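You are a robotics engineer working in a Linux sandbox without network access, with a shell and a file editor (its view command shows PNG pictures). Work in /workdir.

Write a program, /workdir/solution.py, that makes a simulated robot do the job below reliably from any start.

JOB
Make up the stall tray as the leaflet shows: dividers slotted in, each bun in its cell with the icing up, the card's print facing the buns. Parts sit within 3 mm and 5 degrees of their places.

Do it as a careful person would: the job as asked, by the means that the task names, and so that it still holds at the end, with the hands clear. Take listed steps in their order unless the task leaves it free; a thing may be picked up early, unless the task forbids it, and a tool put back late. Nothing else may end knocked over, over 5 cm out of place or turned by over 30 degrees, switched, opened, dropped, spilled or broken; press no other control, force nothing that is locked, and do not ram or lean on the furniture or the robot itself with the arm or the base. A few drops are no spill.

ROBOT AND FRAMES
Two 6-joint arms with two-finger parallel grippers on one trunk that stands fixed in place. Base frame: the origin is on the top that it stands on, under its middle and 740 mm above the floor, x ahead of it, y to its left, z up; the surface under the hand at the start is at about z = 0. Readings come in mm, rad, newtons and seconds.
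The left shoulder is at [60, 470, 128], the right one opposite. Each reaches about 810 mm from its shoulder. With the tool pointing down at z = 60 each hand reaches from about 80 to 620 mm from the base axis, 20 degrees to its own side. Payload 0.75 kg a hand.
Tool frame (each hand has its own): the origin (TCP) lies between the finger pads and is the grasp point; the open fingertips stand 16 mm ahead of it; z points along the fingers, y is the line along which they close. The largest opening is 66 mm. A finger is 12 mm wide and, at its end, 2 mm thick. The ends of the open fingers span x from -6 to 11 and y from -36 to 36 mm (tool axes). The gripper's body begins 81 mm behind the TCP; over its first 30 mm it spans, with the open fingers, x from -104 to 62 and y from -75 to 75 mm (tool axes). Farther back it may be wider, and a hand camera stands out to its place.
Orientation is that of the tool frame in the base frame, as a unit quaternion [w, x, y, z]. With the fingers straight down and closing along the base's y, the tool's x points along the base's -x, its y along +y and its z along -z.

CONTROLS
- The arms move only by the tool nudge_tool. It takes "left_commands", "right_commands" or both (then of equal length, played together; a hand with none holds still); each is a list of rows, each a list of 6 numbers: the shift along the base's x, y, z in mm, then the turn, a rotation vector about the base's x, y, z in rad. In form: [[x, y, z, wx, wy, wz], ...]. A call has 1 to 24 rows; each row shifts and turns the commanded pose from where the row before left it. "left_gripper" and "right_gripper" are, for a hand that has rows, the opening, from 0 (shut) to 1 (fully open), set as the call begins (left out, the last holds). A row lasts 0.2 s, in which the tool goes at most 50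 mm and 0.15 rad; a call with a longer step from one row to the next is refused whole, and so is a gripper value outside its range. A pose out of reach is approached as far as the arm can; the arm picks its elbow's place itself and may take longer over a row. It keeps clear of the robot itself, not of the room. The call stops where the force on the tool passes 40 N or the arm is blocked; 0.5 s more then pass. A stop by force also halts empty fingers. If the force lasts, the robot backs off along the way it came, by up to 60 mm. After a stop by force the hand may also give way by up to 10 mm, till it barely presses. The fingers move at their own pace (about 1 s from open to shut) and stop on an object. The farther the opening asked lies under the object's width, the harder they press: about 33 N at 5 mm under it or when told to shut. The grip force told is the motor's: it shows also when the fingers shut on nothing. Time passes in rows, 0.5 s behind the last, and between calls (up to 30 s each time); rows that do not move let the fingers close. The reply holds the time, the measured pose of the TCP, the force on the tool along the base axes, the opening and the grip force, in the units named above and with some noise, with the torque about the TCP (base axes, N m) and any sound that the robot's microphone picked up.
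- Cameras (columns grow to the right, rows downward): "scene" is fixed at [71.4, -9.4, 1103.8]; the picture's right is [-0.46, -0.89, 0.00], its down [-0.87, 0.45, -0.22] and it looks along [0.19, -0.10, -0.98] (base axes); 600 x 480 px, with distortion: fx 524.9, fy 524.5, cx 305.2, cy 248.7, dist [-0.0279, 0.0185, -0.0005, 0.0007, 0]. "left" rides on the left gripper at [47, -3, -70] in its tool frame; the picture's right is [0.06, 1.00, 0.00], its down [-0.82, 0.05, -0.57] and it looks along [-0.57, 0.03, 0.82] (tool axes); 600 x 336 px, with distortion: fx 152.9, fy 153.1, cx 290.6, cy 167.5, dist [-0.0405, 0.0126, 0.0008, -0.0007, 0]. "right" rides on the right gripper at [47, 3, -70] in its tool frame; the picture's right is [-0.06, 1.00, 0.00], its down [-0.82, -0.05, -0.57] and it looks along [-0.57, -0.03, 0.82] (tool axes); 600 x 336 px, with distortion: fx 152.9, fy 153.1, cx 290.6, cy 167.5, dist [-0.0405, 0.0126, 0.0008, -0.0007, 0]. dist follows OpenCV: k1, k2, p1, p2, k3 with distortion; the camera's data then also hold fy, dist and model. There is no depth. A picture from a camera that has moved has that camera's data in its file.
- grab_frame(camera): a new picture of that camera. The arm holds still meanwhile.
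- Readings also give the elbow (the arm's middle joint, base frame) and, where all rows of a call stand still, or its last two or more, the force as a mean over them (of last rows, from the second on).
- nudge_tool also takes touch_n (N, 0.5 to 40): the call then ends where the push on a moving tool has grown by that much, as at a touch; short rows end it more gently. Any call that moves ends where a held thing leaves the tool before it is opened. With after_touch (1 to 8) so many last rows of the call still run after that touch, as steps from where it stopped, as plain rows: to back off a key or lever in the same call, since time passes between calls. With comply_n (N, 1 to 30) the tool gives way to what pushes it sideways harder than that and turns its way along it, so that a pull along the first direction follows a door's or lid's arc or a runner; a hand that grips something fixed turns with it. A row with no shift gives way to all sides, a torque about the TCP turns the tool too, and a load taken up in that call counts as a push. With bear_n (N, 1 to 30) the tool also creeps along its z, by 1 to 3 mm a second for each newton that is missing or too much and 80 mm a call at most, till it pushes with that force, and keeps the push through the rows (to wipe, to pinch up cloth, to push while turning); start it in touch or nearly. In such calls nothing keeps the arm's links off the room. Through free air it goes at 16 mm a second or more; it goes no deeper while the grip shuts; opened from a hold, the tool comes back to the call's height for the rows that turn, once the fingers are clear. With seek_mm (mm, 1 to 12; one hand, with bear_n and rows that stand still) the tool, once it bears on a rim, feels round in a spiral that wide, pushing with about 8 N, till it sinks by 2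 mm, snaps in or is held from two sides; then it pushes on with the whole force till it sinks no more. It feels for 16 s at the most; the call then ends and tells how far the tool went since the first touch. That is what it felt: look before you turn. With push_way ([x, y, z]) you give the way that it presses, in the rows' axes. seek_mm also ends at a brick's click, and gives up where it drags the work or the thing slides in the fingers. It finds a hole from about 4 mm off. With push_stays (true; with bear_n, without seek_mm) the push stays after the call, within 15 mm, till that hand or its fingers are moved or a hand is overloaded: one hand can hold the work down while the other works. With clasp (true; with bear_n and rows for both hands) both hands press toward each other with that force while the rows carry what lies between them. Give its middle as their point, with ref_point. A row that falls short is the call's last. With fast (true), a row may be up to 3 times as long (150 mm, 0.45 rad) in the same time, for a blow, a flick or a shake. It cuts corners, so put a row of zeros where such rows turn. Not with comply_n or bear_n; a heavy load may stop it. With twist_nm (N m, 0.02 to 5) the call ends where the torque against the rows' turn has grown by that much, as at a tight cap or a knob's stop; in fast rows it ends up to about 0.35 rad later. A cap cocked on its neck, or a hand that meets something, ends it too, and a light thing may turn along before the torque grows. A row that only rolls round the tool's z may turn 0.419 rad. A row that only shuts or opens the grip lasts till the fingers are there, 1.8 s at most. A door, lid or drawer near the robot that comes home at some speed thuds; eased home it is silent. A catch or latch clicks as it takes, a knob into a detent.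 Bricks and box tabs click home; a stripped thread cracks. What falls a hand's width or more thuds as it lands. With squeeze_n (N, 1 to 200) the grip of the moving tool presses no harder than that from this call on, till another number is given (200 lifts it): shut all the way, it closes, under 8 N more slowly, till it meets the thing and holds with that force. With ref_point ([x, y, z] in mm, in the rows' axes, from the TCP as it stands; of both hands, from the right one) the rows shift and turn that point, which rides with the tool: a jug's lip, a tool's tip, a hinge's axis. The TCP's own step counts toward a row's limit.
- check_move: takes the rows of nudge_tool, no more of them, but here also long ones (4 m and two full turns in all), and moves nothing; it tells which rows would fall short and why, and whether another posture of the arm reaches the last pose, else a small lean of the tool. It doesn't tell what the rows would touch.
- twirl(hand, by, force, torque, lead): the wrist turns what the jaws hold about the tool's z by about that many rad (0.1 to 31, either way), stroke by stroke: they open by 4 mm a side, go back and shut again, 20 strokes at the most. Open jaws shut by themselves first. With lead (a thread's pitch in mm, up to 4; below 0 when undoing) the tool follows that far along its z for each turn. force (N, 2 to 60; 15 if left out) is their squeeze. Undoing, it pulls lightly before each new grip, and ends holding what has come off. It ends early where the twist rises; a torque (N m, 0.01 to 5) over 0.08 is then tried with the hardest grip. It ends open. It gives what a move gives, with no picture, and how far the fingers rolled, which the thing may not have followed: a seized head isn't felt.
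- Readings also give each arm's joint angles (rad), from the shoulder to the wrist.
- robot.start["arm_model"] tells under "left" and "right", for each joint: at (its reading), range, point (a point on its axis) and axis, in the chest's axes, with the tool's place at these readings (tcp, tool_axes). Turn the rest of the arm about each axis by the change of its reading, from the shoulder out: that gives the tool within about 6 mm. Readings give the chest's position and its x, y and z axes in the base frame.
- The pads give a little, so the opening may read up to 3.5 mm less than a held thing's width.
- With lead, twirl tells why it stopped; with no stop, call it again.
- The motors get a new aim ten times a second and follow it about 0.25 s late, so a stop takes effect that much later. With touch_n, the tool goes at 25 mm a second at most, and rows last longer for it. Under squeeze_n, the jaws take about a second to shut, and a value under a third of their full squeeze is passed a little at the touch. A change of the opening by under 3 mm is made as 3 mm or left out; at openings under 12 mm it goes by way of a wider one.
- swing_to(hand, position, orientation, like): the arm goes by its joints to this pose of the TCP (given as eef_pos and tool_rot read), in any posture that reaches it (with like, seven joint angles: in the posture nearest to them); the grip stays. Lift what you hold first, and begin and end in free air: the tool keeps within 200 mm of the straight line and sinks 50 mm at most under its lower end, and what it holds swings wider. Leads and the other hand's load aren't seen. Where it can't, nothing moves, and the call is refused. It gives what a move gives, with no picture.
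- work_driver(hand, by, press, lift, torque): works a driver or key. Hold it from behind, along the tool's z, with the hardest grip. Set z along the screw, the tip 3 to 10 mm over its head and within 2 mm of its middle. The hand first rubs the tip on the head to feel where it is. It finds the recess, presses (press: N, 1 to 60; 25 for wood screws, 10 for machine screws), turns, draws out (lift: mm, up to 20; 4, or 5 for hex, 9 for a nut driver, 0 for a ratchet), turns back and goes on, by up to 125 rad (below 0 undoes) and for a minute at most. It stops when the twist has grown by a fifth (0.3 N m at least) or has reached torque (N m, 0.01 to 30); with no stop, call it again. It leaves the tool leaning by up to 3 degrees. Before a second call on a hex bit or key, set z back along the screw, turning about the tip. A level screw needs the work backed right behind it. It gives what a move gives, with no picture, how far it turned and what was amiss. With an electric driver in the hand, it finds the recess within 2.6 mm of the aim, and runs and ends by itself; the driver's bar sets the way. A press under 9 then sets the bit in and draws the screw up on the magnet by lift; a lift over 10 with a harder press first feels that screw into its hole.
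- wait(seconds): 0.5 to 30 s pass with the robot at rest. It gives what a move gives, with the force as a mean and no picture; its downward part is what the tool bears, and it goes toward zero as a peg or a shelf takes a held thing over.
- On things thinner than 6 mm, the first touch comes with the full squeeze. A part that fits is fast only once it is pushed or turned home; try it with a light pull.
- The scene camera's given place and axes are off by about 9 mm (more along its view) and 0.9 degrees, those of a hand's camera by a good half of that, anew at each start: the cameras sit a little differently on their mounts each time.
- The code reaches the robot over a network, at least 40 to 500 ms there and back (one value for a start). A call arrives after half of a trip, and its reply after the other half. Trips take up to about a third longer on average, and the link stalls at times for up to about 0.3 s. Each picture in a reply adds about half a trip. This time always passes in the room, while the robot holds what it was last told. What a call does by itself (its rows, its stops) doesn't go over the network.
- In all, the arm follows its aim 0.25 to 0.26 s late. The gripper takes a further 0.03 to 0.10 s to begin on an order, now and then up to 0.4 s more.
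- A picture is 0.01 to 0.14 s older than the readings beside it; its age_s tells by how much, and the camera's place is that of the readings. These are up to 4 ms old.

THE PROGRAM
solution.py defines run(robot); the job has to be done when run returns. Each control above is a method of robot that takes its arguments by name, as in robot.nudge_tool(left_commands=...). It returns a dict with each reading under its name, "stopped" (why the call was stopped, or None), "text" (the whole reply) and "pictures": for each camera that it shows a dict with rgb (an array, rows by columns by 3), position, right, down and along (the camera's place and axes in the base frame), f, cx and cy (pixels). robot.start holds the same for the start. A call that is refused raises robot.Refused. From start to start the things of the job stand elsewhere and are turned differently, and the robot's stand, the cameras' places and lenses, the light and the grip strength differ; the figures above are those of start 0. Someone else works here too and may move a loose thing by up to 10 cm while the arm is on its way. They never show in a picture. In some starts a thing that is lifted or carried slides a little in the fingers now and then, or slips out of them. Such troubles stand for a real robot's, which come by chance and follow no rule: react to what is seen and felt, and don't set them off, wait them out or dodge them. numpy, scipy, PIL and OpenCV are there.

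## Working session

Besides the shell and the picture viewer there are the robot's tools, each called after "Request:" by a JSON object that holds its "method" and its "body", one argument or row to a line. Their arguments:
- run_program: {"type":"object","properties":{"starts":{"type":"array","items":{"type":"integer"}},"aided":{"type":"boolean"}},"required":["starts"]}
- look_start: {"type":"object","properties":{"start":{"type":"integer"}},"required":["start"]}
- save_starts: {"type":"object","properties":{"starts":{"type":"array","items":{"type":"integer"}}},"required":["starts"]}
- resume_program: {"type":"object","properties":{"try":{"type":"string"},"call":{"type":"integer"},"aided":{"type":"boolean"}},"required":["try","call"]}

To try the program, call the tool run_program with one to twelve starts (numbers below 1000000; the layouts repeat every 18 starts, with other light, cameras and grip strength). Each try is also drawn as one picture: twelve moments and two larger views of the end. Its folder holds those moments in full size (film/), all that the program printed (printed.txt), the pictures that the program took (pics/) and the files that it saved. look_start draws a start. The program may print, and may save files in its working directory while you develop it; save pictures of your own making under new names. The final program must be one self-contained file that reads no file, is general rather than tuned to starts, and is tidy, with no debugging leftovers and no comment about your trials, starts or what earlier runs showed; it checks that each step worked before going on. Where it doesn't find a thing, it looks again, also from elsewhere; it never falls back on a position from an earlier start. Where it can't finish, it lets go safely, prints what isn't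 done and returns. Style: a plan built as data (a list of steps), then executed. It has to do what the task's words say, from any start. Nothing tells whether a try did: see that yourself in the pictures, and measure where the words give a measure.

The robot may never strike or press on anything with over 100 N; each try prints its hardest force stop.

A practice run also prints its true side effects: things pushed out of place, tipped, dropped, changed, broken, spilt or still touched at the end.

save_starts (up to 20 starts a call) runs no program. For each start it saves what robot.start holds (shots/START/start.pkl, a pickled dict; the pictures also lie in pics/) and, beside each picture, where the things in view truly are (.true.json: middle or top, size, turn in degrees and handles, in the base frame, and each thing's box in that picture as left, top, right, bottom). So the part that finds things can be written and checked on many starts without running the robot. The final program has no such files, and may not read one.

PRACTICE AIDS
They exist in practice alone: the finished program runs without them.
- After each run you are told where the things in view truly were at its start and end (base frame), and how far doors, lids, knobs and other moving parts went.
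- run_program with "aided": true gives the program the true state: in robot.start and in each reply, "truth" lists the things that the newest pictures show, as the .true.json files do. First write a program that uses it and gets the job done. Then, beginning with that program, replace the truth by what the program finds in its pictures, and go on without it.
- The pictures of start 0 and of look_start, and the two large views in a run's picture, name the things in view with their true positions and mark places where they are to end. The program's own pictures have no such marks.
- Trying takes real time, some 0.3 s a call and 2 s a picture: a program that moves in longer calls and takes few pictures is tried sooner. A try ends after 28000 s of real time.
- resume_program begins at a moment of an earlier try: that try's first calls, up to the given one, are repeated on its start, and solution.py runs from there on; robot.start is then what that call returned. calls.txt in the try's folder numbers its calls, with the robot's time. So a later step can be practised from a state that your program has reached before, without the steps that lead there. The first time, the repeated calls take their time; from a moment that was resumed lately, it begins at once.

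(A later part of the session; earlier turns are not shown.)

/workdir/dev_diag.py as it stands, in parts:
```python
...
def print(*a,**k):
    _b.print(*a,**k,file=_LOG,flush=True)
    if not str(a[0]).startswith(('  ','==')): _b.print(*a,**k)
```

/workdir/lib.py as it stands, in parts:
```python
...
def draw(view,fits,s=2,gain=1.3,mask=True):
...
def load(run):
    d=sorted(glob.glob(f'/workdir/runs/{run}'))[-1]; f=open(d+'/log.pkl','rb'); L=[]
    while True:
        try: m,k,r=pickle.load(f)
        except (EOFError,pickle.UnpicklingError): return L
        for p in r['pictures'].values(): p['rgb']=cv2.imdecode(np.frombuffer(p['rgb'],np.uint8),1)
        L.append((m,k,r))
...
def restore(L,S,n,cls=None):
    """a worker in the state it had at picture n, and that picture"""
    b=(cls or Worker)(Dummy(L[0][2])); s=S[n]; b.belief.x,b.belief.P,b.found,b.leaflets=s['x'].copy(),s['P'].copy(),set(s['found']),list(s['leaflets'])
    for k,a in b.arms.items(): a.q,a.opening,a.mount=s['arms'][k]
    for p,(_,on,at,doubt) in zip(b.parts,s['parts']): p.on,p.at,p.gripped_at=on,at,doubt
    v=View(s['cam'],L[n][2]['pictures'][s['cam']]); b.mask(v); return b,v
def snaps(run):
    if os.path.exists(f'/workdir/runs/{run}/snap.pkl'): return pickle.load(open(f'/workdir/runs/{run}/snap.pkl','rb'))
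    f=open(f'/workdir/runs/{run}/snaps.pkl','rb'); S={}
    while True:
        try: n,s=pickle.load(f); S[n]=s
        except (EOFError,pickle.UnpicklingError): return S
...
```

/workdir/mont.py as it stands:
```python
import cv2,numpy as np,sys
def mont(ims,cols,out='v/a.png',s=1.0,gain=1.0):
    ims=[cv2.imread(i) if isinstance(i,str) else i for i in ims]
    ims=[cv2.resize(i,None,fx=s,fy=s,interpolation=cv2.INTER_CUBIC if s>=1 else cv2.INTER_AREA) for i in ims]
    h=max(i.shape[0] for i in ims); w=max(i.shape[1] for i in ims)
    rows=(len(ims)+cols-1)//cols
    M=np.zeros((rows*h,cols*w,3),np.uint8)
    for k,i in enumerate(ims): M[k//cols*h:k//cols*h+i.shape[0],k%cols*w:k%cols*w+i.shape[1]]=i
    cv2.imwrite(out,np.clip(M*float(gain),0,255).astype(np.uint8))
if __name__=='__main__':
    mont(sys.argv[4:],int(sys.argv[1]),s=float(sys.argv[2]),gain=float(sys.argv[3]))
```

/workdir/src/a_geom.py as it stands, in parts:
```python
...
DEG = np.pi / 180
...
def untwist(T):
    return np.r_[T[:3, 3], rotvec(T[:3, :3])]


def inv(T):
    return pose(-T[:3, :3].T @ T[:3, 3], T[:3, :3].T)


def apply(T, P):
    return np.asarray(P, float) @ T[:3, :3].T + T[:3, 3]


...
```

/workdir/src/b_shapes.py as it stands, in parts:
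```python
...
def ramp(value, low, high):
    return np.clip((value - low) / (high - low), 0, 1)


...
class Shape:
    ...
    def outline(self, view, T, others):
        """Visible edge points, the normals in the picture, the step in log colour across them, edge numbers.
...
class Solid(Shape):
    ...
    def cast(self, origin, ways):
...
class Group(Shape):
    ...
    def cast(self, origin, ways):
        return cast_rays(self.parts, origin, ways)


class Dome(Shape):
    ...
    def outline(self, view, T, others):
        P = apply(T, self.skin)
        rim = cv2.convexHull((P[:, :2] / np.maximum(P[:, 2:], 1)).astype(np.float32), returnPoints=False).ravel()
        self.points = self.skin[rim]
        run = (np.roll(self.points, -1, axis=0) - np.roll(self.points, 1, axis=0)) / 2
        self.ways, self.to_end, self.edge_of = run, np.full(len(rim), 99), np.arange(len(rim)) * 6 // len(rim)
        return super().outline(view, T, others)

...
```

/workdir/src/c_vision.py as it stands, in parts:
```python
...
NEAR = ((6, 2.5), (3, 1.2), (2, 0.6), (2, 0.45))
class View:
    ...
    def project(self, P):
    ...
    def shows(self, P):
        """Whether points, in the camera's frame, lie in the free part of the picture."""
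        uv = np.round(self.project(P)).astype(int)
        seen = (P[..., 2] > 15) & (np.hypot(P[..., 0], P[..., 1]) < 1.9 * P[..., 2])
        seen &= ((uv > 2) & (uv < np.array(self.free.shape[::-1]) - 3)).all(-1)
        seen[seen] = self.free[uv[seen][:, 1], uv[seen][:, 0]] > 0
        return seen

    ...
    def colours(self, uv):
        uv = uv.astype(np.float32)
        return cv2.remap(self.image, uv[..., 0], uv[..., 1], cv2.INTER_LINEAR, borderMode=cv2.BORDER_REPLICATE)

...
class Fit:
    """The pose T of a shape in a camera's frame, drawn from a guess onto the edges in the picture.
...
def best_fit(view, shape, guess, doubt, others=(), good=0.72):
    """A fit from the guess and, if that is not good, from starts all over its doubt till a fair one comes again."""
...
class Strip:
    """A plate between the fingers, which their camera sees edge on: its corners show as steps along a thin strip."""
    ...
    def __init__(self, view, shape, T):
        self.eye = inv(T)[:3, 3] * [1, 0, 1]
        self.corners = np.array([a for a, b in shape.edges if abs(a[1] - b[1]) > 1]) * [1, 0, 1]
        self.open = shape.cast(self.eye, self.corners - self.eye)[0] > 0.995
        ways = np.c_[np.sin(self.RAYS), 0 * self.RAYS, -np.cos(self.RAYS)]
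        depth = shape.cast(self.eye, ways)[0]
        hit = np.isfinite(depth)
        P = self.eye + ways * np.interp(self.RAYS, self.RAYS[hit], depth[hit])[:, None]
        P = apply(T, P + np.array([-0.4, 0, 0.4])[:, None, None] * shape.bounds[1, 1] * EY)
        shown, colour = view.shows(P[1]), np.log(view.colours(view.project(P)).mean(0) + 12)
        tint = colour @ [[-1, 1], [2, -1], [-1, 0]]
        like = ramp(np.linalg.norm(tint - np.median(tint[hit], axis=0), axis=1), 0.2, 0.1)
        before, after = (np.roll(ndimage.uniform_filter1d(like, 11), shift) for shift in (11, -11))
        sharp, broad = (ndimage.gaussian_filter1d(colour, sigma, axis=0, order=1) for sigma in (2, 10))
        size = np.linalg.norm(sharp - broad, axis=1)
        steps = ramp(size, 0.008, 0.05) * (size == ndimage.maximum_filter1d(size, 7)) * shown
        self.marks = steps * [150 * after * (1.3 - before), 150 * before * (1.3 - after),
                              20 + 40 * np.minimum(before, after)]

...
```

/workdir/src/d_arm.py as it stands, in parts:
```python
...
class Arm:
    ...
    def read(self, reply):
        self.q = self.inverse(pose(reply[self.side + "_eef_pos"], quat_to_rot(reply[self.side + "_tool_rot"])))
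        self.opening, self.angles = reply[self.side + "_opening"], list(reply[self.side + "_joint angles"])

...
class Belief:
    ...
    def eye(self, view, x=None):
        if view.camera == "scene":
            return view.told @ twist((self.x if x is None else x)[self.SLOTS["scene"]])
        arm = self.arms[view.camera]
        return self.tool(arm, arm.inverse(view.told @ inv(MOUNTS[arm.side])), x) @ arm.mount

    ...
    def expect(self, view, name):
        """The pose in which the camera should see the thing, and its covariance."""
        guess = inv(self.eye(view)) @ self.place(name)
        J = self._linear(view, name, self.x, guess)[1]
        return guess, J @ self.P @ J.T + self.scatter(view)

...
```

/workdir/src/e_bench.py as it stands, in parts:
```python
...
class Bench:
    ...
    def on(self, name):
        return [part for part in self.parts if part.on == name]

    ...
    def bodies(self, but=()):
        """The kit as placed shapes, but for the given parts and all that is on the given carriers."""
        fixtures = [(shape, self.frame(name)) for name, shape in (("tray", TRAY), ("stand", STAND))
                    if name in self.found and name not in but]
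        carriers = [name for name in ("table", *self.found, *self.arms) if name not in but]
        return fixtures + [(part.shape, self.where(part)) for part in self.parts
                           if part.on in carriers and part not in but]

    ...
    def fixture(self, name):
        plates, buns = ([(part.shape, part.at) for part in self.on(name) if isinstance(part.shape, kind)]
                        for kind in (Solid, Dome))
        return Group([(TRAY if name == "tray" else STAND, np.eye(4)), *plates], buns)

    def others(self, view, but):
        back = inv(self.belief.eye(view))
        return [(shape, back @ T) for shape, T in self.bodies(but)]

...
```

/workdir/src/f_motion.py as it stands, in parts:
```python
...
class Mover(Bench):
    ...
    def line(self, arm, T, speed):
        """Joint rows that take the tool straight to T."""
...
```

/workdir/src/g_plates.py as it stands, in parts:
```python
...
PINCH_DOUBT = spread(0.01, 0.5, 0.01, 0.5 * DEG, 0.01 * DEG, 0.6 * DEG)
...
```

Request:
{"method": "run_program", "body": {
  "starts": [0,4,6,10],
  "aided": true
}}

```text
start 0: the program ran to its end; ended at 698 s after 286 calls; force stops 0; side effects: none; picture: runs/011_start0/film.png
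truly, at the start (base frame, mm): wooden stall tray middle [308.0, 5.0, 14.0], turned -4.0 degrees; long divider middle [413.0, 321.0, 17.0], turned 6.0 degrees; short divider middle [347.0, 274.0, 17.0], turned 6.0 degrees; short divider middle [351.0, 234.0, 17.0], turned 6.0 degrees; short divider middle [355.0, 194.0, 17.0], turned 6.0 degrees; stall card middle [510.0, 250.0, 41.0], turned 6.0 degrees; strawberry bun middle [320.0, -454.0, 19.0], turned -5.0 degrees; vanilla bun middle [328.0, -542.0, 19.0], turned 99.0 degrees; pandan bun middle [106.0, -192.0, 19.0], turned -151.0 degrees; chocolate bun middle [482.0, -165.0, 19.0], turned -102.0 degrees; pandan bun middle [395.0, -303.0, 19.0], turned -165.0 degrees; chocolate bun middle [270.0, -321.0, 19.0], turned 11.0 degrees; strawberry bun middle [331.0, -171.0, 19.0], turned -109.0 degrees; vanilla bun middle [521.0, -341.0, 19.0], turned -104.0 degrees; divider stand middle [419.0, 261.0, 12.0], turned -84.0 degrees; leaflet middle [639.0, -80.0, 133.0], turned -90.0 degrees
truly, at the end (base frame, mm): wooden stall tray middle [313.0, 15.0, 14.0], turned -5.0 degrees; long divider middle [312.0, 7.0, 17.0], turned 175.0 degrees; short divider middle [383.0, 1.0, 17.0], turned -95.0 degrees; short divider middle [312.0, 7.0, 17.0], turned -95.0 degrees; short divider middle [240.0, 13.0, 17.0], turned -95.0 degrees; stall card middle [319.0, 90.0, 41.0], turned -5.0 degrees; strawberry bun middle [320.0, -454.0, 19.0], turned -5.0 degrees; vanilla bun middle [328.0, -542.0, 19.0], turned 99.0 degrees; pandan bun middle [352.0, 40.0, 25.0], turned -13.0 degrees; chocolate bun middle [422.0, 33.0, 25.0], turned -100.0 degrees; pandan bun middle [202.0, -19.0, 25.0], turned -148.0 degrees; chocolate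 bun middle [275.0, -24.0, 25.0], turned 13.0 degrees; strawberry bun middle [207.0, 52.0, 25.0], turned 163.0 degrees; vanilla bun middle [279.0, 46.0, 25.0], turned -62.0 degrees; rod guide middle [300.0, 470.0, 8.0], turned -90.0 degrees; thumb nut middle [235.0, 555.0, 11.0], turned -90.0 degrees
lost after survey ['vanilla bun'] leaflets 1 card yaw 0.0
step 2: the tray is not where it was
step 11: the chocolate bun is not in the middle of its cell
step 11: no grip takes the chocolate bun to its cell
step 11: no grip takes the chocolate bun to its cell
step 11: no grip takes the chocolate bun to its cell
step 11: no grip takes the chocolate bun to its cell
step 11: no grip takes the chocolate bun to its cell
step 11: no grip takes the chocolate bun to its cell
step 11: no grip takes the chocolate bun to its cell
stopped: step 11 did not work
JUDGE False lo0.3 sh0.7 sh0.3 sh1.1 ca0.6 st0.9 va0.6 pa0.7 ch1.1 pa0.6 ch2.4 st161.6 va161.5
not done: chocolate bun (step 11), strawberry bun (step 12), vanilla bun (step 13)
calls 286 robot time 615.9 real 747 cpu 140

start 4: the program crashed; ended at 348 s after 155 calls; force stops 0; side effects: none; picture: runs/011_start4/film.png
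truly, at the start (base frame, mm): wooden stall tray middle [387.0, 62.0, 14.0], turned -87.0 degrees; long divider middle [362.0, 403.0, 17.0], turned 0.0 degrees; short divider middle [292.0, 363.0, 17.0], turned 0.0 degrees; short divider middle [292.0, 323.0, 17.0], turned 0.0 degrees; short divider middle [292.0, 283.0, 17.0], turned 0.0 degrees; stall card middle [452.0, 324.0, 41.0], turned 0.0 degrees; strawberry bun middle [332.0, -322.0, 19.0], turned -174.0 degrees; vanilla bun middle [490.0, -357.0, 19.0], turned -100.0 degrees; pandan bun middle [628.0, -274.0, 19.0], turned -59.0 degrees; chocolate bun middle [282.0, -200.0, 19.0], turned -95.0 degrees; pandan bun middle [139.0, -319.0, 19.0], turned -53.0 degrees; chocolate bun middle [219.0, 12.0, 19.0], turned 121.0 degrees; strawberry bun middle [370.0, -202.0, 19.0], turned 178.0 degrees; vanilla bun middle [496.0, -270.0, 19.0], turned 99.0 degrees; divider stand middle [362.0, 343.0, 12.0], turned -90.0 degrees; leaflet middle [620.0, 21.0, 133.0], turned -86.0 degrees
truly, at the end (base frame, mm): wooden stall tray middle [386.0, 62.0, 14.0], turned -86.0 degrees; long divider middle [378.0, 62.0, 17.0], turned 94.0 degrees; short divider middle [383.0, -10.0, 17.0], turned -176.0 degrees; short divider middle [378.0, 61.0, 17.0], turned -176.0 degrees; short divider middle [374.0, 133.0, 17.0], turned 4.0 degrees; stall card middle [462.0, 67.0, 41.0], turned -86.0 degrees; strawberry bun middle [332.0, -322.0, 19.0], turned -174.0 degrees; vanilla bun middle [490.0, -357.0, 19.0], turned -100.0 degrees; pandan bun middle [628.0, -274.0, 19.0], turned -59.0 degrees; chocolate bun middle [282.0, -200.0, 19.0], turned -95.0 degrees; pandan bun middle [139.0, -319.0, 19.0], turned -53.0 degrees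; chocolate bun middle [219.0, 12.0, 19.0], turned 121.0 degrees; strawberry bun middle [121.0, 4.0, 19.0], turned -151.0 degrees; vanilla bun middle [496.0, -270.0, 19.0], turned 99.0 degrees; rod guide middle [300.0, 570.0, 8.0], turned -90.0 degrees; piston middle [375.0, 575.0, 44.0], turned -90.0 degrees
lost after survey [] leaflets 1 card yaw 0.0
step 6: the right arm finds no free way
step 6: the right arm finds no free way
step 6: the right arm finds no free way
step 6: the right arm finds no free way
step 6: the right arm finds no free way
step 6: the right arm finds no free way
step 6: the right arm finds no free way
step 6: the right arm finds no free way
stopped: step 6 did not work
calls 155 robot time 347.6 real 401 cpu 89
Traceback (most recent call last):
  File "solution.py", line 1736, in run
    try: _run(REC)
         ~~~~^^^^^
  File "solution.py", line 1642, in run
    worker.finish()
    ~~~~~~~~~~~~~^^
  File "solution.py", line 1663, in g
    r=f(self,*a,**k); after(self,r,*a,**k); return r
  File "solution.py", line 1631, in finish
    self.park(arm)
    ~~~~~~~~~^^^^^
  File "solution.py", line 1106, in park
    self.travel(arm, self.aside(arm))
    ~~~~~~~~~~~^^^^^^^^^^^^^^^^^^^^^^
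  File "solution.py", line 1069, in travel
    arm.reach(paced(arm, self.route(arm, goal, max(arm.opening, opening or 0)), BRISK), **options)
                         ~~~~~~~~~~^^^^^^^^^^^^^^^^^^^^^^^^^^^^^^^^^^^^^^^^^^^
  File "solution.py", line 1061, in route
    raise Trouble(f"the {arm.side} arm finds no free way")
<run_path>.Trouble: the right arm finds no free way

start 6: the program ran to its end; ended at 820 s after 313 calls; force stops 0; side effects: bt card is still touched; picture: runs/011_start6/film.png
truly, at the start (base frame, mm): wooden stall tray middle [294.0, -130.0, 14.0], turned -167.0 degrees; long divider middle [391.0, 212.0, 17.0], turned 7.0 degrees; short divider middle [326.0, 164.0, 17.0], turned 7.0 degrees; short divider middle [331.0, 124.0, 17.0], turned 7.0 degrees; short divider middle [335.0, 85.0, 17.0], turned 7.0 degrees; stall card middle [490.0, 143.0, 41.0], turned 7.0 degrees; strawberry bun middle [446.0, -555.0, 19.0], turned 100.0 degrees; vanilla bun middle [325.0, -469.0, 19.0], turned 129.0 degrees; pandan bun middle [251.0, -340.0, 19.0], turned -150.0 degrees; chocolate bun middle [218.0, -456.0, 19.0], turned 129.0 degrees; pandan bun middle [160.0, -627.0, 19.0], turned 44.0 degrees; chocolate bun middle [274.0, -647.0, 19.0], turned -142.0 degrees; strawberry bun middle [449.0, -360.0, 19.0], turned -145.0 degrees; vanilla bun middle [635.0, -445.0, 19.0], turned -138.0 degrees; piston middle [375.0, 440.0, 44.0], turned -90.0 degrees; nozzle middle [450.0, 440.0, 34.0], turned -90.0 degrees
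truly, at the end (base frame, mm): wooden stall tray middle [377.0, -48.0, 14.0], turned -159.0 degrees; long divider middle [374.0, -41.0, 17.0], turned 22.0 degrees; short divider middle [308.0, -68.0, 17.0], turned 112.0 degrees; short divider middle [374.0, -40.0, 17.0], turned 112.0 degrees; short divider middle [441.0, -14.0, 17.0], turned -68.0 degrees; stall card middle [337.0, -473.0, 102.0], turned 180.0 degrees; strawberry bun middle [446.0, -555.0, 19.0], turned 100.0 degrees; vanilla bun middle [325.0, -469.0, 19.0], turned 129.0 degrees; pandan bun middle [251.0, -340.0, 19.0], turned -150.0 degrees; chocolate bun middle [218.0, -456.0, 19.0], turned 129.0 degrees; pandan bun middle [160.0, -627.0, 19.0], turned 44.0 degrees; chocolate bun middle [274.0, -647.0, 19.0], turned -142.0 degrees; strawberry bun middle [449.0, -360.0, 19.0], turned -145.0 degrees; vanilla bun middle [635.0, -445.0, 19.0], turned -138.0 degrees; thumb nut middle [235.0, 455.0, 11.0], turned -90.0 degrees; thumb nut middle [235.0, 515.0, 11.0], turned -90.0 degrees
lost after survey ['chocolate bun'] leaflets 1 card yaw 0.0
step 5: the card does not go into its slots
step 5: the card does not go into its slots
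step 5: the card does not go into its slots
step 5: the card does not go into its slots
step 5: the card does not go into its slots
step 5: the card does not go into its slots
step 5: the card does not go into its slots
step 5: the card does not go into its slots
stopped: step 5 did not work
JUDGE False lo0.5 sh0.8 sh0.5 sh2.0 ca365.9/14 st326.9 va418.9 pa273.0 ch349.9 pa427.6 ch494.7 st361.2 va428.3
not done: card (step 5), strawberry bun (step 6), vanilla bun (step 7), pandan bun (step 8), chocolate bun (step 9), pandan bun (step 10), chocolate bun (step 11), strawberry bun (step 12), vanilla bun (step 13)
calls 313 robot time 819.7 real 945 cpu 63

start 10: the program ran to its end; ended at 312 s after 125 calls; force stops 0; side effects: bt short2 is still touched; picture: runs/011_start10/film.png
truly, at the start (base frame, mm): wooden stall tray middle [394.0, -138.0, 14.0], turned -83.0 degrees; long divider middle [492.0, 219.0, 17.0], turned -13.0 degrees; short divider middle [415.0, 196.0, 17.0], turned -13.0 degrees; short divider middle [406.0, 157.0, 17.0], turned -13.0 degrees; short divider middle [397.0, 118.0, 17.0], turned -13.0 degrees; stall card middle [562.0, 121.0, 41.0], turned -13.0 degrees; strawberry bun middle [561.0, -567.0, 19.0], turned 62.0 degrees; vanilla bun middle [328.0, -429.0, 19.0], turned 125.0 degrees; pandan bun middle [235.0, -351.0, 19.0], turned 83.0 degrees; chocolate bun middle [224.0, -468.0, 19.0], turned 8.0 degrees; pandan bun middle [451.0, -463.0, 19.0], turned 125.0 degrees; chocolate bun middle [155.0, -606.0, 19.0], turned -173.0 degrees; strawberry bun middle [414.0, -368.0, 19.0], turned 83.0 degrees; vanilla bun middle [169.0, -156.0, 19.0], turned -102.0 degrees; piston middle [375.0, 440.0, 44.0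], turned -90.0 degrees; nozzle middle [450.0, 440.0, 34.0], turned -90.0 degrees
truly, at the end (base frame, mm): wooden stall tray middle [392.0, -143.0, 14.0], turned -82.0 degrees; long divider middle [384.0, -144.0, 17.0], turned -82.0 degrees; short divider middle [415.0, 195.0, 17.0], turned -13.0 degrees; short divider middle [406.0, 156.0, 17.0], turned -13.0 degrees; short divider middle [340.0, -475.0, 105.0], turned -180.0 degrees; stall card middle [562.0, 120.0, 41.0], turned -13.0 degrees; strawberry bun middle [561.0, -567.0, 19.0], turned 62.0 degrees; vanilla bun middle [328.0, -429.0, 19.0], turned 125.0 degrees; pandan bun middle [235.0, -351.0, 19.0], turned 83.0 degrees; chocolate bun middle [224.0, -468.0, 19.0], turned 8.0 degrees; pandan bun middle [451.0, -463.0, 19.0], turned 125.0 degrees; chocolate bun middle [155.0, -606.0, 19.0], turned -173.0 degrees; strawberry bun middle [414.0, -368.0, 19.0], turned 83.0 degrees; vanilla bun middle [169.0, -156.0, 19.0], turned -102.0 degrees; thumb nut middle [235.0, 455.0, 11.0], turned -90.0 degrees; thumb nut middle [235.0, 515.0, 11.0], turned -90.0 degrees
lost after survey ['chocolate bun'] leaflets 1 card yaw 0.0
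step 2: the short divider is not where it was
step 2: the short divider does not go into its slots
step 2: the tray is not where it was
step 2: the tray is not where it was
step 2: no grip takes the short divider to its place
step 2: no grip takes the short divider to its place
step 2: no grip takes the short divider to its place
step 2: no grip takes the short divider to its place
stopped: step 2 did not work
JUDGE False lo0.1 sh231.0 sh300.9 sh279.4/36 ca269.9 st336.0 va251.3 pa259.0 ch306.1 pa324.2 ch374.1 st193.1 va176.6
not done: short divider (step 2), short divider (step 3), short divider (step 4), card (step 5), strawberry bun (step 6), vanilla bun (step 7), pandan bun (step 8), chocolate bun (step 9), pandan bun (step 10), chocolate bun (step 11), strawberry bun (step 12), vanilla bun (step 13)
calls 125 robot time 307.1 real 345 cpu 49
```

```bash
cd /workdir && sed -n '1,/step 6/p' runs/011_start0/diag.txt | grep -v "spot\|took" | cut -c1-130 | sed 's/  */ /g' | head -48; echo; sed -n '/step 5/,$p' runs/011_start6/diag.txt | cut -c1-130 | sed 's/  */ /g' | head -22; echo;  sed -n '/step 2/,$p' runs/011_start10/diag.txt | cut -c1-130 | sed 's/  */ /g' | head -40
```

```text
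lost after survey ['vanilla bun'] leaflets 1 card yaw 0.0
== step 1 long divider stand t 27.8 call 11
 22 seen [ 3.86 2.27 58.17] tilt 1.7 true-seen [-1.5 0.9 0.8] tilt 1 [ 0.2 -0. -0.3]
 24 seen [ 0.51 -0.45 47.31] tilt 2.7 true-seen [-1. 0.4 -0.3] tilt 3 [ 0.5 0.7 -0.2]
 30 settle [ 0.9 -1.9 0.9]
 31 stage 0 [-3.2 1.8 0.8 26.9 41.2] -> [-1.3 -0.9 -0. 16.4 31.1]
 32 seen [ 1.36 0.43 41.59] tilt 3.3 true-seen [-0.9 0.6 -0.6] tilt 3 [-0.1 1.5 0.2]
 34 stage 1 [-2. -0.2 -0.8 16.2 33.1] -> [ 2.4 -0.5 0.3 14.2 17. ]
 35 seen [ 0.4 -0.7 28.69] tilt 1.0 true-seen [-0.7 0.6 3.3] tilt 1 [ 0.2 -2.5 -1.3]
 36 stage 2 [-0.2 0.5 0.9 14.2 9.2] -> [ 0.1 -0. 1.7 -1. 0.4]
 37 seen [ 0.51 -0.4 15.77] tilt 0.9 true-seen [-0.8 0.3 3.2] tilt 1 [ 0.5 -3.3 -2.5]
== step 2 short divider stand t 95.1 call 41
 52 seen [-69.97 1.77 63.73] tilt 0.4 true-seen [ 0.3 -0.9 0.3] tilt 0 [0.1 0.1 0.2]
 54 seen [-72.77 0.19 49.47] tilt 5.5 true-seen [ 0.2 -0.5 -0.5] tilt 6 [0.1 0.1 0.2]
 59 settle [0. 0.2 1.7]
 60 stage 0 [-2.4 -0. -0. 27.8 41.8] -> [-1.5 -0.2 -0.9 17.2 31.9]
 61 seen [-71.13 0.88 41.39] tilt 5.8 true-seen [-0.4 -1.1 -0.4] tilt 6 [0.4 0.1 0.1]
 63 stage 1 [-2. -0.6 -1.1 17. 31.9] -> [ 2.3 -0.6 -0.6 12. 15. ]
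 64 seen [-71.46 0.68 29.39] tilt 1.7 true-seen [-0.2 -0.7 0.6] tilt 1 [ 1. -0.8 -0.4]
 65 stage 2 [-1. -0.2 -0.8 10.3 14.5] -> [ 1. -0.1 -0.2 -0.9 -1.6]
step 2: the tray is not where it was
== step 2 short divider left t 164.2 call 69
 71 seen [-72.18 3.08 62.64] tilt 0.5 true-seen [ 0.3 0.9 -0.6] tilt 0 [ 0.1 0.6 -0.3]
 73 seen [-71.71 -0.32 49.19] tilt 5.6 true-seen [ 0. 1.3 -0.2] tilt 6 [ 0.1 0.9 -0.6]
 73 settle [ 0.4 0.8 -1. ]
 74 stage 0 [-1.4 0.3 0.3 25.1 39.4] -> [-2.5 0.5 0.8 14.1 29.2]
 75 seen [-71.28 -1.48 38.03] tilt 6.6 true-seen [ 0.7 1.5 -0. ] tilt 6 [ 0.7 0.3 -1.3]
 77 stage 1 [-2.8 0.4 1. 12.6 29.6] -> [ 1.3 0.5 -0.6 12.5 15.3]
 78 seen [-71.48 -0.76 31.28] tilt 0.9 true-seen [-0.1 0.5 -0.3] tilt 1 [ 0.3 0.8 -1. ]
 79 stage 2 [-0.9 0.6 0.5 13.2 15.4] -> [-1.2 0.6 -0.2 0.2 0.7]
 80 seen [-71.45 -2.06 18.49] tilt 0.7 true-seen [-0. 0.8 -1.5] tilt 0 [ 1.3 2. -1.4]
== step 3 short divider stand t 197.3 call 84
 94 seen [ 0.7 0.92 61.73] tilt 0.5 true-seen [-0.1 0.1 0.3] tilt 0 [-0.1 -0.3 0.1]
 96 seen [-0.32 -1.99 47.87] tilt 5.5 true-seen [ 0.2 -0.1 0.1] tilt 6 [-0.1 0.1 0.1]
 98 settle [-0.1 0.2 0.2]
 99 stage 0 [-2. -0.1 -0.6 26.2 40.3] -> [-1.3 -0.2 0.6 15.3 30. ]
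 100 seen [ 0.17 0.47 40.03] tilt 5.7 true-seen [ 0.4 0.6 -0. ] tilt 6 [-0.2 0.5 0.1]
 102 stage 1 [-0.6 -0.5 0.8 15.7 30.4] -> [ 1.6 0.2 0.4 12.7 16.2]
 103 seen [ 0.1 -0.84 30.07] tilt 1.7 true-seen [-0.4 0.8 0.9] tilt 2 [ 0.4 -0.7 -0.1]
 104 stage 2 [-1.2 0.2 -0.1 10.9 15.2] -> [-0.3 0.2 0.3 -1.1 -1.1]
 105 seen [ 0.33 -2.15 16.9 ] tilt 0.4 true-seen [0.5 1.2 0.1] tilt 0 [0.8 0.2 0.3]
== step 4 short divider stand t 252.4 call 109
 119 seen [71.37 1.73 66.7 ] tilt 0.8 true-seen [ 0.5 -0.5 0.3] tilt 1 [-0.6 0. -0.4]
 121 seen [70.48 -2.43 46.11] tilt 4.9 true-seen [ 0.7 -0.4 0.9] tilt 5 [-0.2 0. 0. ]
 122 settle [-0.1 -0.3 -2.7]
 123 stage 0 [-2.5 -0.1 -0.5 23.3 36.6] -> [-0.8 0.4 1.1 14.5 28.7]
 124 seen [72.78 0.61 38.26] tilt 5.6 true-seen [0.1 0.7 0.7] tilt 6 [ 0.1 -0.7 0.1]
 126 stage 1 [-0.5 0. 1.3 14.1 28.5] -> [ 0.8 0.2 -0.2 10.7 13.7]

== step 5 card stand t 332.1 call 131
 133 spot card stand [-0.09 -1.54 -0. -1.14 0. 0.01]
 135 spot card stand [-0.33 -1.5 -0.02 -1.15 0. -0.04]
 139 took left open 1.8 slip [ 0.15 -1.77 1.03 -1.36 -0.15 -0.04]
 154 seen [ 1.18 83.05 86.55] tilt 0.2 true-seen [-9. 1.1 -8.6] tilt 2 [-2.8 1.5 2. ]
 156 seen [ 3.19 83.56 72.69] tilt 9.9 true-seen [-10. 0.4 -6.7] tilt 8 [-3.2 1.6 2.2]
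 158 settle [ 0.2 0.3 -0.3]
 159 stage 0 [-2.5 -0.2 -0.1 25.8 39.6] -> [-2.4 -0.5 -0.5 15.9 31. ]
 160 seen [ 2.37 83.08 65.03] tilt 12.4 true-seen [-9.5 -0.1 -8. ] tilt 10 [-5.4 2.3 3.6]
 162 settle [-0.2 0.7 0. ]
 163 stage 0 [-2.2 -0.7 -0.5 26. 39.9] -> [-2.8 -1.1 -0.9 17. 32.2]
 164 seen [ 2.27 83.01 65.49] tilt 11.5 true-seen [-7.1 -0.2 -7.5] tilt 9 [-6.8 2.4 4.1]
 166 stage 1 [-4.7 -0.1 -0.6 17.2 33.2] -> [ 0.6 -2.2 -2.7 16.8 20.4]
 167 seen [ 3.75 82.78 66.12] tilt 10.2 true-seen [ -6.4 0.5 -10.1] tilt 10 [-15.2 9.6 11.6]
 168 settle [0.2 0.5 0.3]
 169 stage 0 [-2.5 -0.4 -0.5 26.4 40.4] -> [-3.2 -1.1 -1.5 17.2 32.6]
 170 seen [ 3.51 83.19 68.76] tilt 15.2 true-seen [ -7.1 0.3 -12.8] tilt 12 [-17.7 13.8 15.7]
step 5: the card does not go into its slots
== step 5 card right t 439.7 call 173
 175 seen [ 0.69 84.04 82.73] tilt 2.1 true-seen [-5. 0.7 -8.7] tilt 4 [-16.6 6.9 13.8]
 177 seen [ 1.77 82.92 74.74] tilt 10.0 true-seen [-6.3 0.8 -7.7] tilt 8 [-16.6 7.1 13.8]
 178 settle [-0.5 -0.3 0.9]

== step 2 short divider stand t 88.5 call 39
 41 spot short divider stand [-0.08 -0.08 -0.02 0. -0. -0. ]
 43 spot short divider stand [ 0.04 -0.08 -0.04 0. -0. -0.1 ]
 47 took left open 4.4 slip [-0.66 -0.53 -0.81 -0.91 0.1 -0.04]
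 54 spot short divider None
step 2: the short divider is not where it was
== step 2 short divider left t 138.5 call 58
 72 seen [-61.34 4.74 69.24] tilt 1.1 true-seen [-0.4 0.8 -4.2] tilt 4 [0.2 3.8 1.1]
 74 seen [-73.18 1.28 50.33] tilt 5.5 true-seen [-1. 1.7 -4.3] tilt 3 [0.6 4.2 1. ]
 74 settle [0.1 0.7 0.2]
 75 stage 0 [-2.3 -0.7 -1.7 26.2 40.5] -> [-2.6 -0.7 -0.5 15.3 30.3]
 76 seen [-72.33 5.59 36.76] tilt 5.5 true-seen [ 0.2 -2.8 -1.8] tilt 3 [-4.1 0.8 0.8]
 78 settle [-0. 0.8 -0.9]
 79 stage 0 [-2.3 -0.8 -0.9 25.1 39. ] -> [-3.7 -0.4 -0.6 15.7 31.2]
 80 seen [-72.18 4.03 38.27] tilt 5.2 true-seen [-0.5 -5.2 0.7] tilt 3 [-4.6 -1.2 -0.1]
 81 settle [-0.5 -0.3 -1.5]
 82 stage 0 [-1.7 0.3 0.7 24.5 38.5] -> [-3.7 -1.9 -1.5 17.4 32.7]
 83 seen [-73.35 0.61 41.72] tilt 3.5 true-seen [ 0.6 -2.8 0.3] tilt 3 [-2.3 -1.5 -2.6]
step 2: the short divider does not go into its slots
== step 2 short divider right t 211.0 call 86
 88 seen [-70.71 -1.17 64.23] tilt 0.6 true-seen [-0.1 -1.3 0.8] tilt 1 [-0.4 -1.8 -3.2]
 90 seen [-69.72 1.31 48.66] tilt 5.4 true-seen [ 0.3 -0.9 0.3] tilt 5 [-0.5 -2. -3.2]
 91 settle [ 0. -0.6 -1.3]
 92 stage 0 [-2.2 0.6 0.1 24.8 38.6] -> [-1.8 -0.3 -0. 14.8 29.6]
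 93 seen [-71.73 2.78 39.36] tilt 5.6 true-seen [ 0.1 -4.1 0.6] tilt 5 [-3.5 -2.4 -3.3]
 95 stage 1 [-3.8 0.2 0.5 15.3 29.6] -> [ 2.4 -1.5 -1.9 14.7 17.9]
step 2: the tray is not where it was
== step 2 short divider right t 246.0 call 99
 101 seen [-71.79 4.33 66.02] tilt 0.6 true-seen [-0.2 -5.4 -7. ] tilt 6 [-4.4 5.6 2.9]
 103 seen [-72.68 1.22 49.4 ] tilt 4.8 true-seen [-0.7 -5.1 -5.4] tilt 1 [-4.3 3.8 2.3]
 103 settle [-0.2 0.6 0.3]
 104 stage 0 [-2.1 -0.6 -0.7 26.3 38.6] -> [-3.5 -1.9 -1. 19.3 35.2]
 105 seen [-72.92 -4.91 46.83] tilt 4.3 true-seen [-0.3 2. -8.8] tilt 1 [2.3 7.1 0.3]
 110 settle [-0.3 -0.3 -0.9]
 111 stage 0 [-1.9 0.3 0.6 25.2 39.1] -> [-3.1 0. 0.2 16.2 31.7]
 112 seen [-71.1 1.15 41.02] tilt 7.2 true-seen [-0.2 2.7 -7. ] tilt 4 [2.3 7.2 1.3]
 114 stage 1 [-2.5 0.2 1.3 14.9 33.4] -> [ 2.7 0.3 -0.1 13.5 17.2]
 115 seen [-71.64 -5.24 34.95] tilt 8.0 true-seen [ -0.5 5.4 -10. ] tilt 1 [ 6.4 10.2 -8. ]
 116 settle [-0.5 -0.6 -1.6]
 117 stage 0 [-1.6 0.5 0. 24.4 38.4] -> [-2.9 -1.1 -0.8 17.1 33.1]
```

```bash
cd /workdir && cat > show.py <<'E'
"""show.py run:n,n [u0 u1 v0 v1 scale cols]: pictures with the kit drawn as believed just before"""
from lib import *
ims=[]; A=[a for a in sys.argv[1:] if ':' in a]; o=[int(a) for a in sys.argv[1:] if ':' not in a] or [0,600,0,336,1,2]
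for a in A:
    run,ns=a.split(':'); L=load(run); S=snaps(run)
    for n in map(int,ns.split(',')):
        b,v=restore(L,S,n); s=o[4]; im=draw(v,[],s,1.4,False); back=inv(b.belief.eye(v))
        B=[(sh,back@T) for sh,T in b.bodies()]
        for k,(sh,T) in enumerate(B):
            if T[2,3]<0 or (isinstance(sh,Dome) and T[2,3]<40): continue
            P=sh.outline(v,T,B[:k]+B[k+1:])[0]
            for p in (v.project(apply(T,P))+.5)*s-.5: cv2.circle(im,(int(p[0]*8),int(p[1]*8)),4 if s<3 else 7,(255,255,0),-1,cv2.LINE_AA,3)
        im=im[s*o[2]:s*o[3],s*o[0]:s*o[1]].copy(); cv2.putText(im,str(n),(3,15),0,.5,(0,255,255)); ims.append(im)
mont(ims,o[5])
E
python3 show.py 011_start6:144,146,152,154,160 011_start10:54,72,76,93 220 370 40 280 2 5; python3 - <<'E'
from lib import *
for r,a,b in (('011_start6',139,156),('011_start10',47,74)):
    S=snaps(r); print([(n,S[n]['caller'],S[n]['cam']) for n in S if a<=n<=b])
E
```

```text
[(139, 'take_plate', 'left'), (142, 'hand_over', 'left'), (144, 'grasp_plate', 'right'), (146, 'grasp_plate', 'right'), (152, 'hand_over', 'right'), (154, 'lower', 'right'), (156, 'lower', 'right')]
[(47, 'take_plate', 'left'), (50, 'hand_over', 'left'), (52, 'grasp_plate', 'right'), (54, 'grasp_plate', 'right'), (58, 'take_stock', 'scene'), (60, 'hand_over', 'left'), (62, 'grasp_plate', 'right'), (64, 'grasp_plate', 'right'), (70, 'hand_over', 'right'), (72, 'lower', 'right'), (74, 'lower', 'right')]
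```

View /workdir/v/a.png

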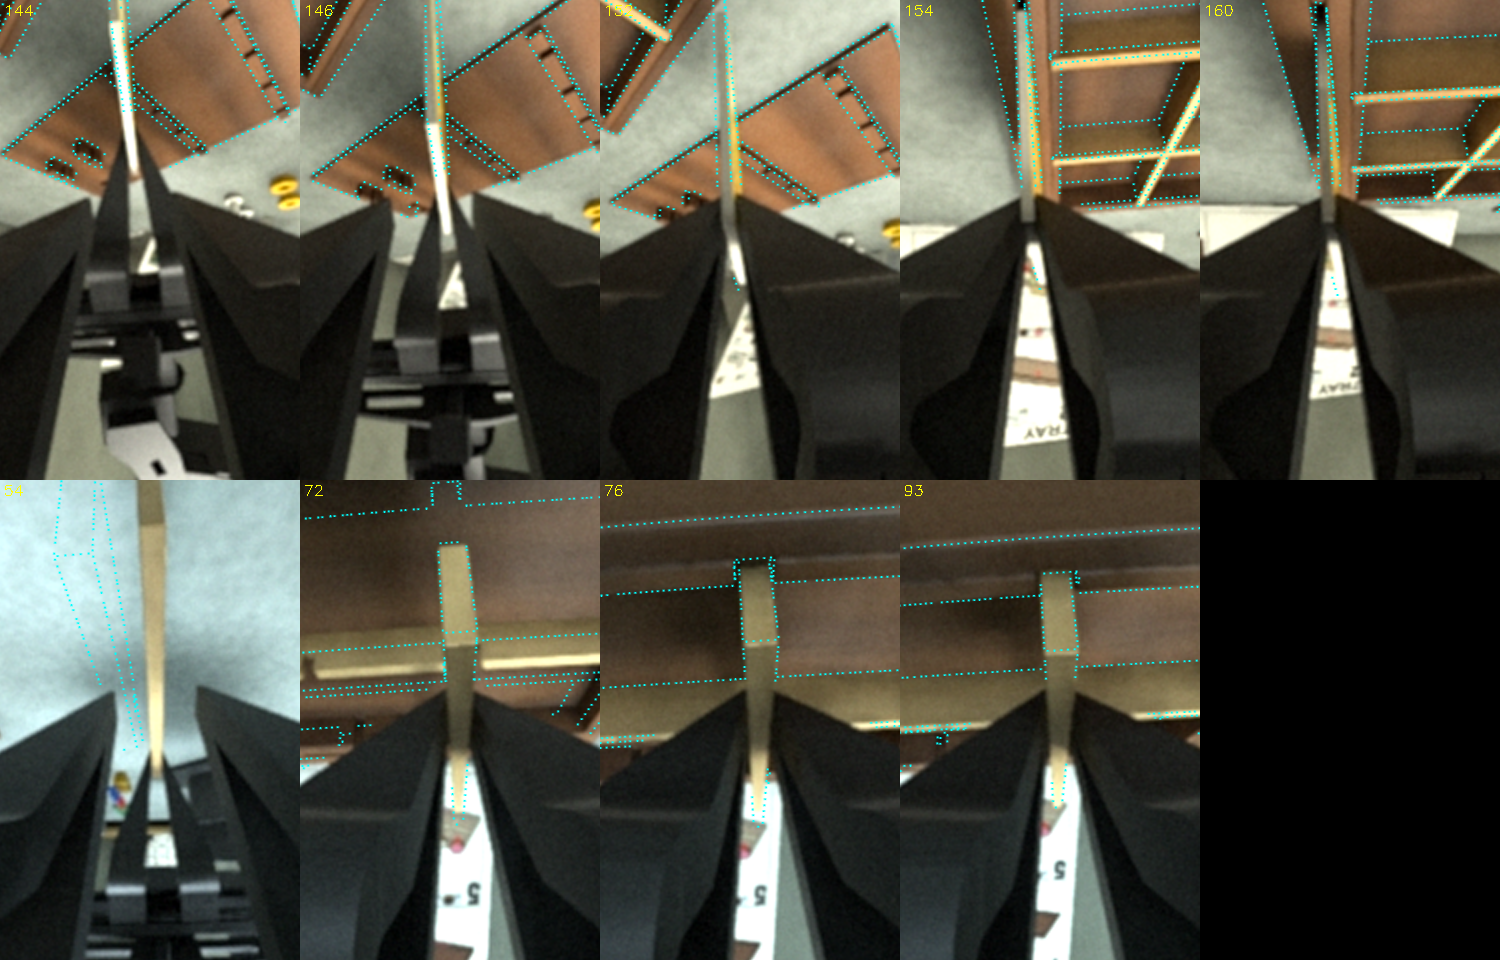

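```bash
cd /workdir && cat > t30.py <<'E'
from lib import *
ims=[]
for a in sys.argv[1:]:
  run,ns=a.split(':'); L=load(run); S=snaps(run)
  for n in map(int,ns.split(',')):
    b,v=restore(L,S,n); arm=b.arms[v.camera]; part=b.on(v.camera)[0]; sh=part.shape
    T=Fit(v,sh,inv(arm.mount)@part.gripped_at,PINCH_DOUBT,None,NEAR[1:]).T; st=Strip(v,sh,T); th=st.RAYS; eye=st.eye
    ways=np.c_[np.sin(th),0*th,-np.cos(th)]; t=sh.cast(eye,ways)[0]; hit=np.isfinite(t); t=np.interp(th,th[hit],t[hit]); P=apply(T,eye+ways*t[:,None])
    c=np.log(v.colours(v.project(P)[None])[0]+12); s=v.shows(P)
    im=np.full((190,1700,3),255,np.uint8); im[:14]=np.clip(np.exp(c[:,::-1])*1.1,0,255); im[14:20,~s]=0; im[182:,hit]=(0,150,255)
    for y,col in (((c.mean(1)-3)*60,(0,0,0)),((2*c[:,1]-c[:,0]-c[:,2])*150+60,(0,160,0)),((c[:,0]-c[:,1])*150+60,(0,0,255))):
        cv2.polylines(im,[np.c_[np.arange(len(th)),180-y].astype(np.int32)],False,col)
    for k,col in enumerate(((255,0,255),(255,200,0),(120,120,120))):
        for x in np.flatnonzero(st.marks[k]): cv2.line(im,(int(x)+k,180),(int(x)+k,180-int(st.marks[k][x]/3)),col)
    for e in st.corners[st.open]: x=int((np.arctan2(e[0]-eye[0],eye[2]-e[2])/DEG+85)*10); cv2.line(im,(x,182),(x,190),(255,0,0),2)
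    if eye[0]>0: im=im[:,::-1].copy()
    im=im[:,850:].copy(); cv2.putText(im,str(n),(5,40),0,.7,(0,0,0)); ims.append(cv2.resize(im,None,fx=1.5,fy=1))
cv2.imwrite('v/a.png',np.vstack(ims))
E
python3 t30.py 011_start10:70,72,76,88 011_start6:152,154
```

```text
(no output)
```

View /workdir/v/a.png

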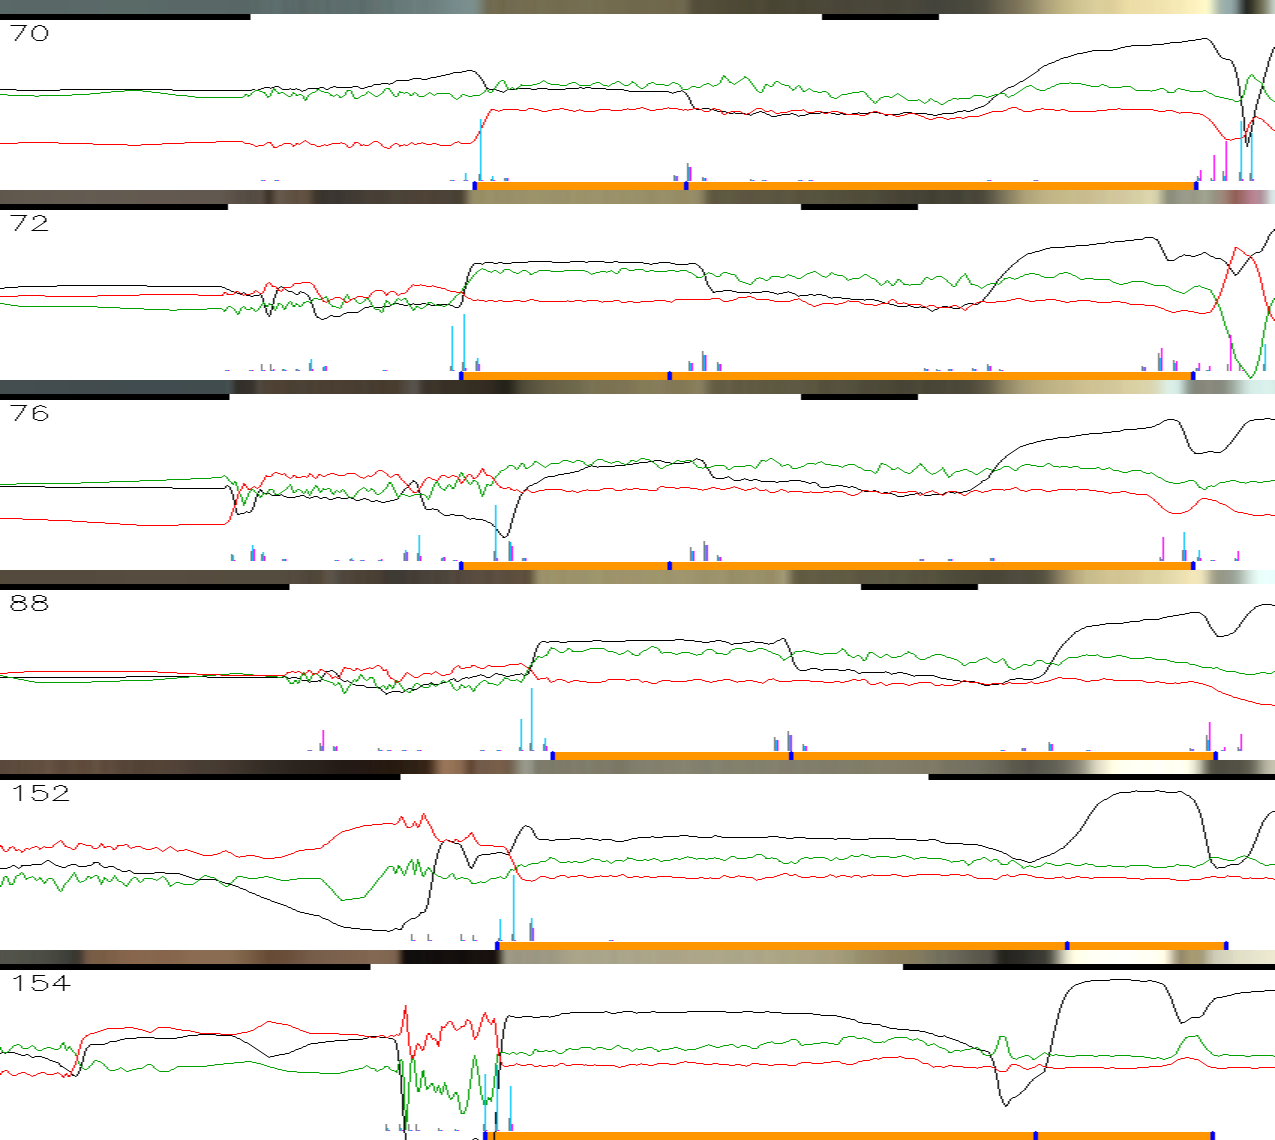

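```bash
cd /workdir && python3 - <<'E'
s=open('src/c_vision.py').read()
s=s.replace("shown, colour = view.shows(P[1]), np.log(view.colours(view.project(P)).mean(0) + 12)","colour = np.log(view.colours(view.project(P)).mean(0) + 12)")
s=s.replace('''        size = np.linalg.norm(sharp - broad, axis=1)
        steps = ramp(size, 0.008, 0.05) * (size == ndimage.maximum_filter1d(size, 7)) * shown''','''        size = np.linalg.norm(sharp, axis=1) - np.linalg.norm(broad, axis=1)
        steps = ramp(size, 0.008, 0.04) * (size == ndimage.maximum_filter1d(size, 7))''')
open('src/c_vision.py','w').write(s)
E
cat > t31.py <<'E'
from lib import *
ims=[]
for a in sys.argv[1:]:
  run,ns=a.split(':'); L=load(run); S=snaps(run)
  for n in map(int,ns.split(',')):
    b,v=restore(L,S,n); g,d=b.belief.expect(v,'tray')
    f=best_fit(v,b.fixture('tray'),g,d,b.others(v,['tray'])); print(n,f.score,f.count,untwist(inv(g)@f.T)); ims.append(draw(v,[f],2,1.5,False)[:500])
mont(ims,1)
E
python3 t31.py 011_start0:66 011_start10:96,93
```

```text
66 0.47826188351129745 888 [ 0.15 -0.96  0.11  0.   -0.    0.  ]
96 0.47746985671104253 1095 [-0.92 -5.68  0.19  0.    0.    0.02]
93 0.5219044245187378 1118 [ 0.82 -0.21 -0.   -0.   -0.   -0.  ]
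```

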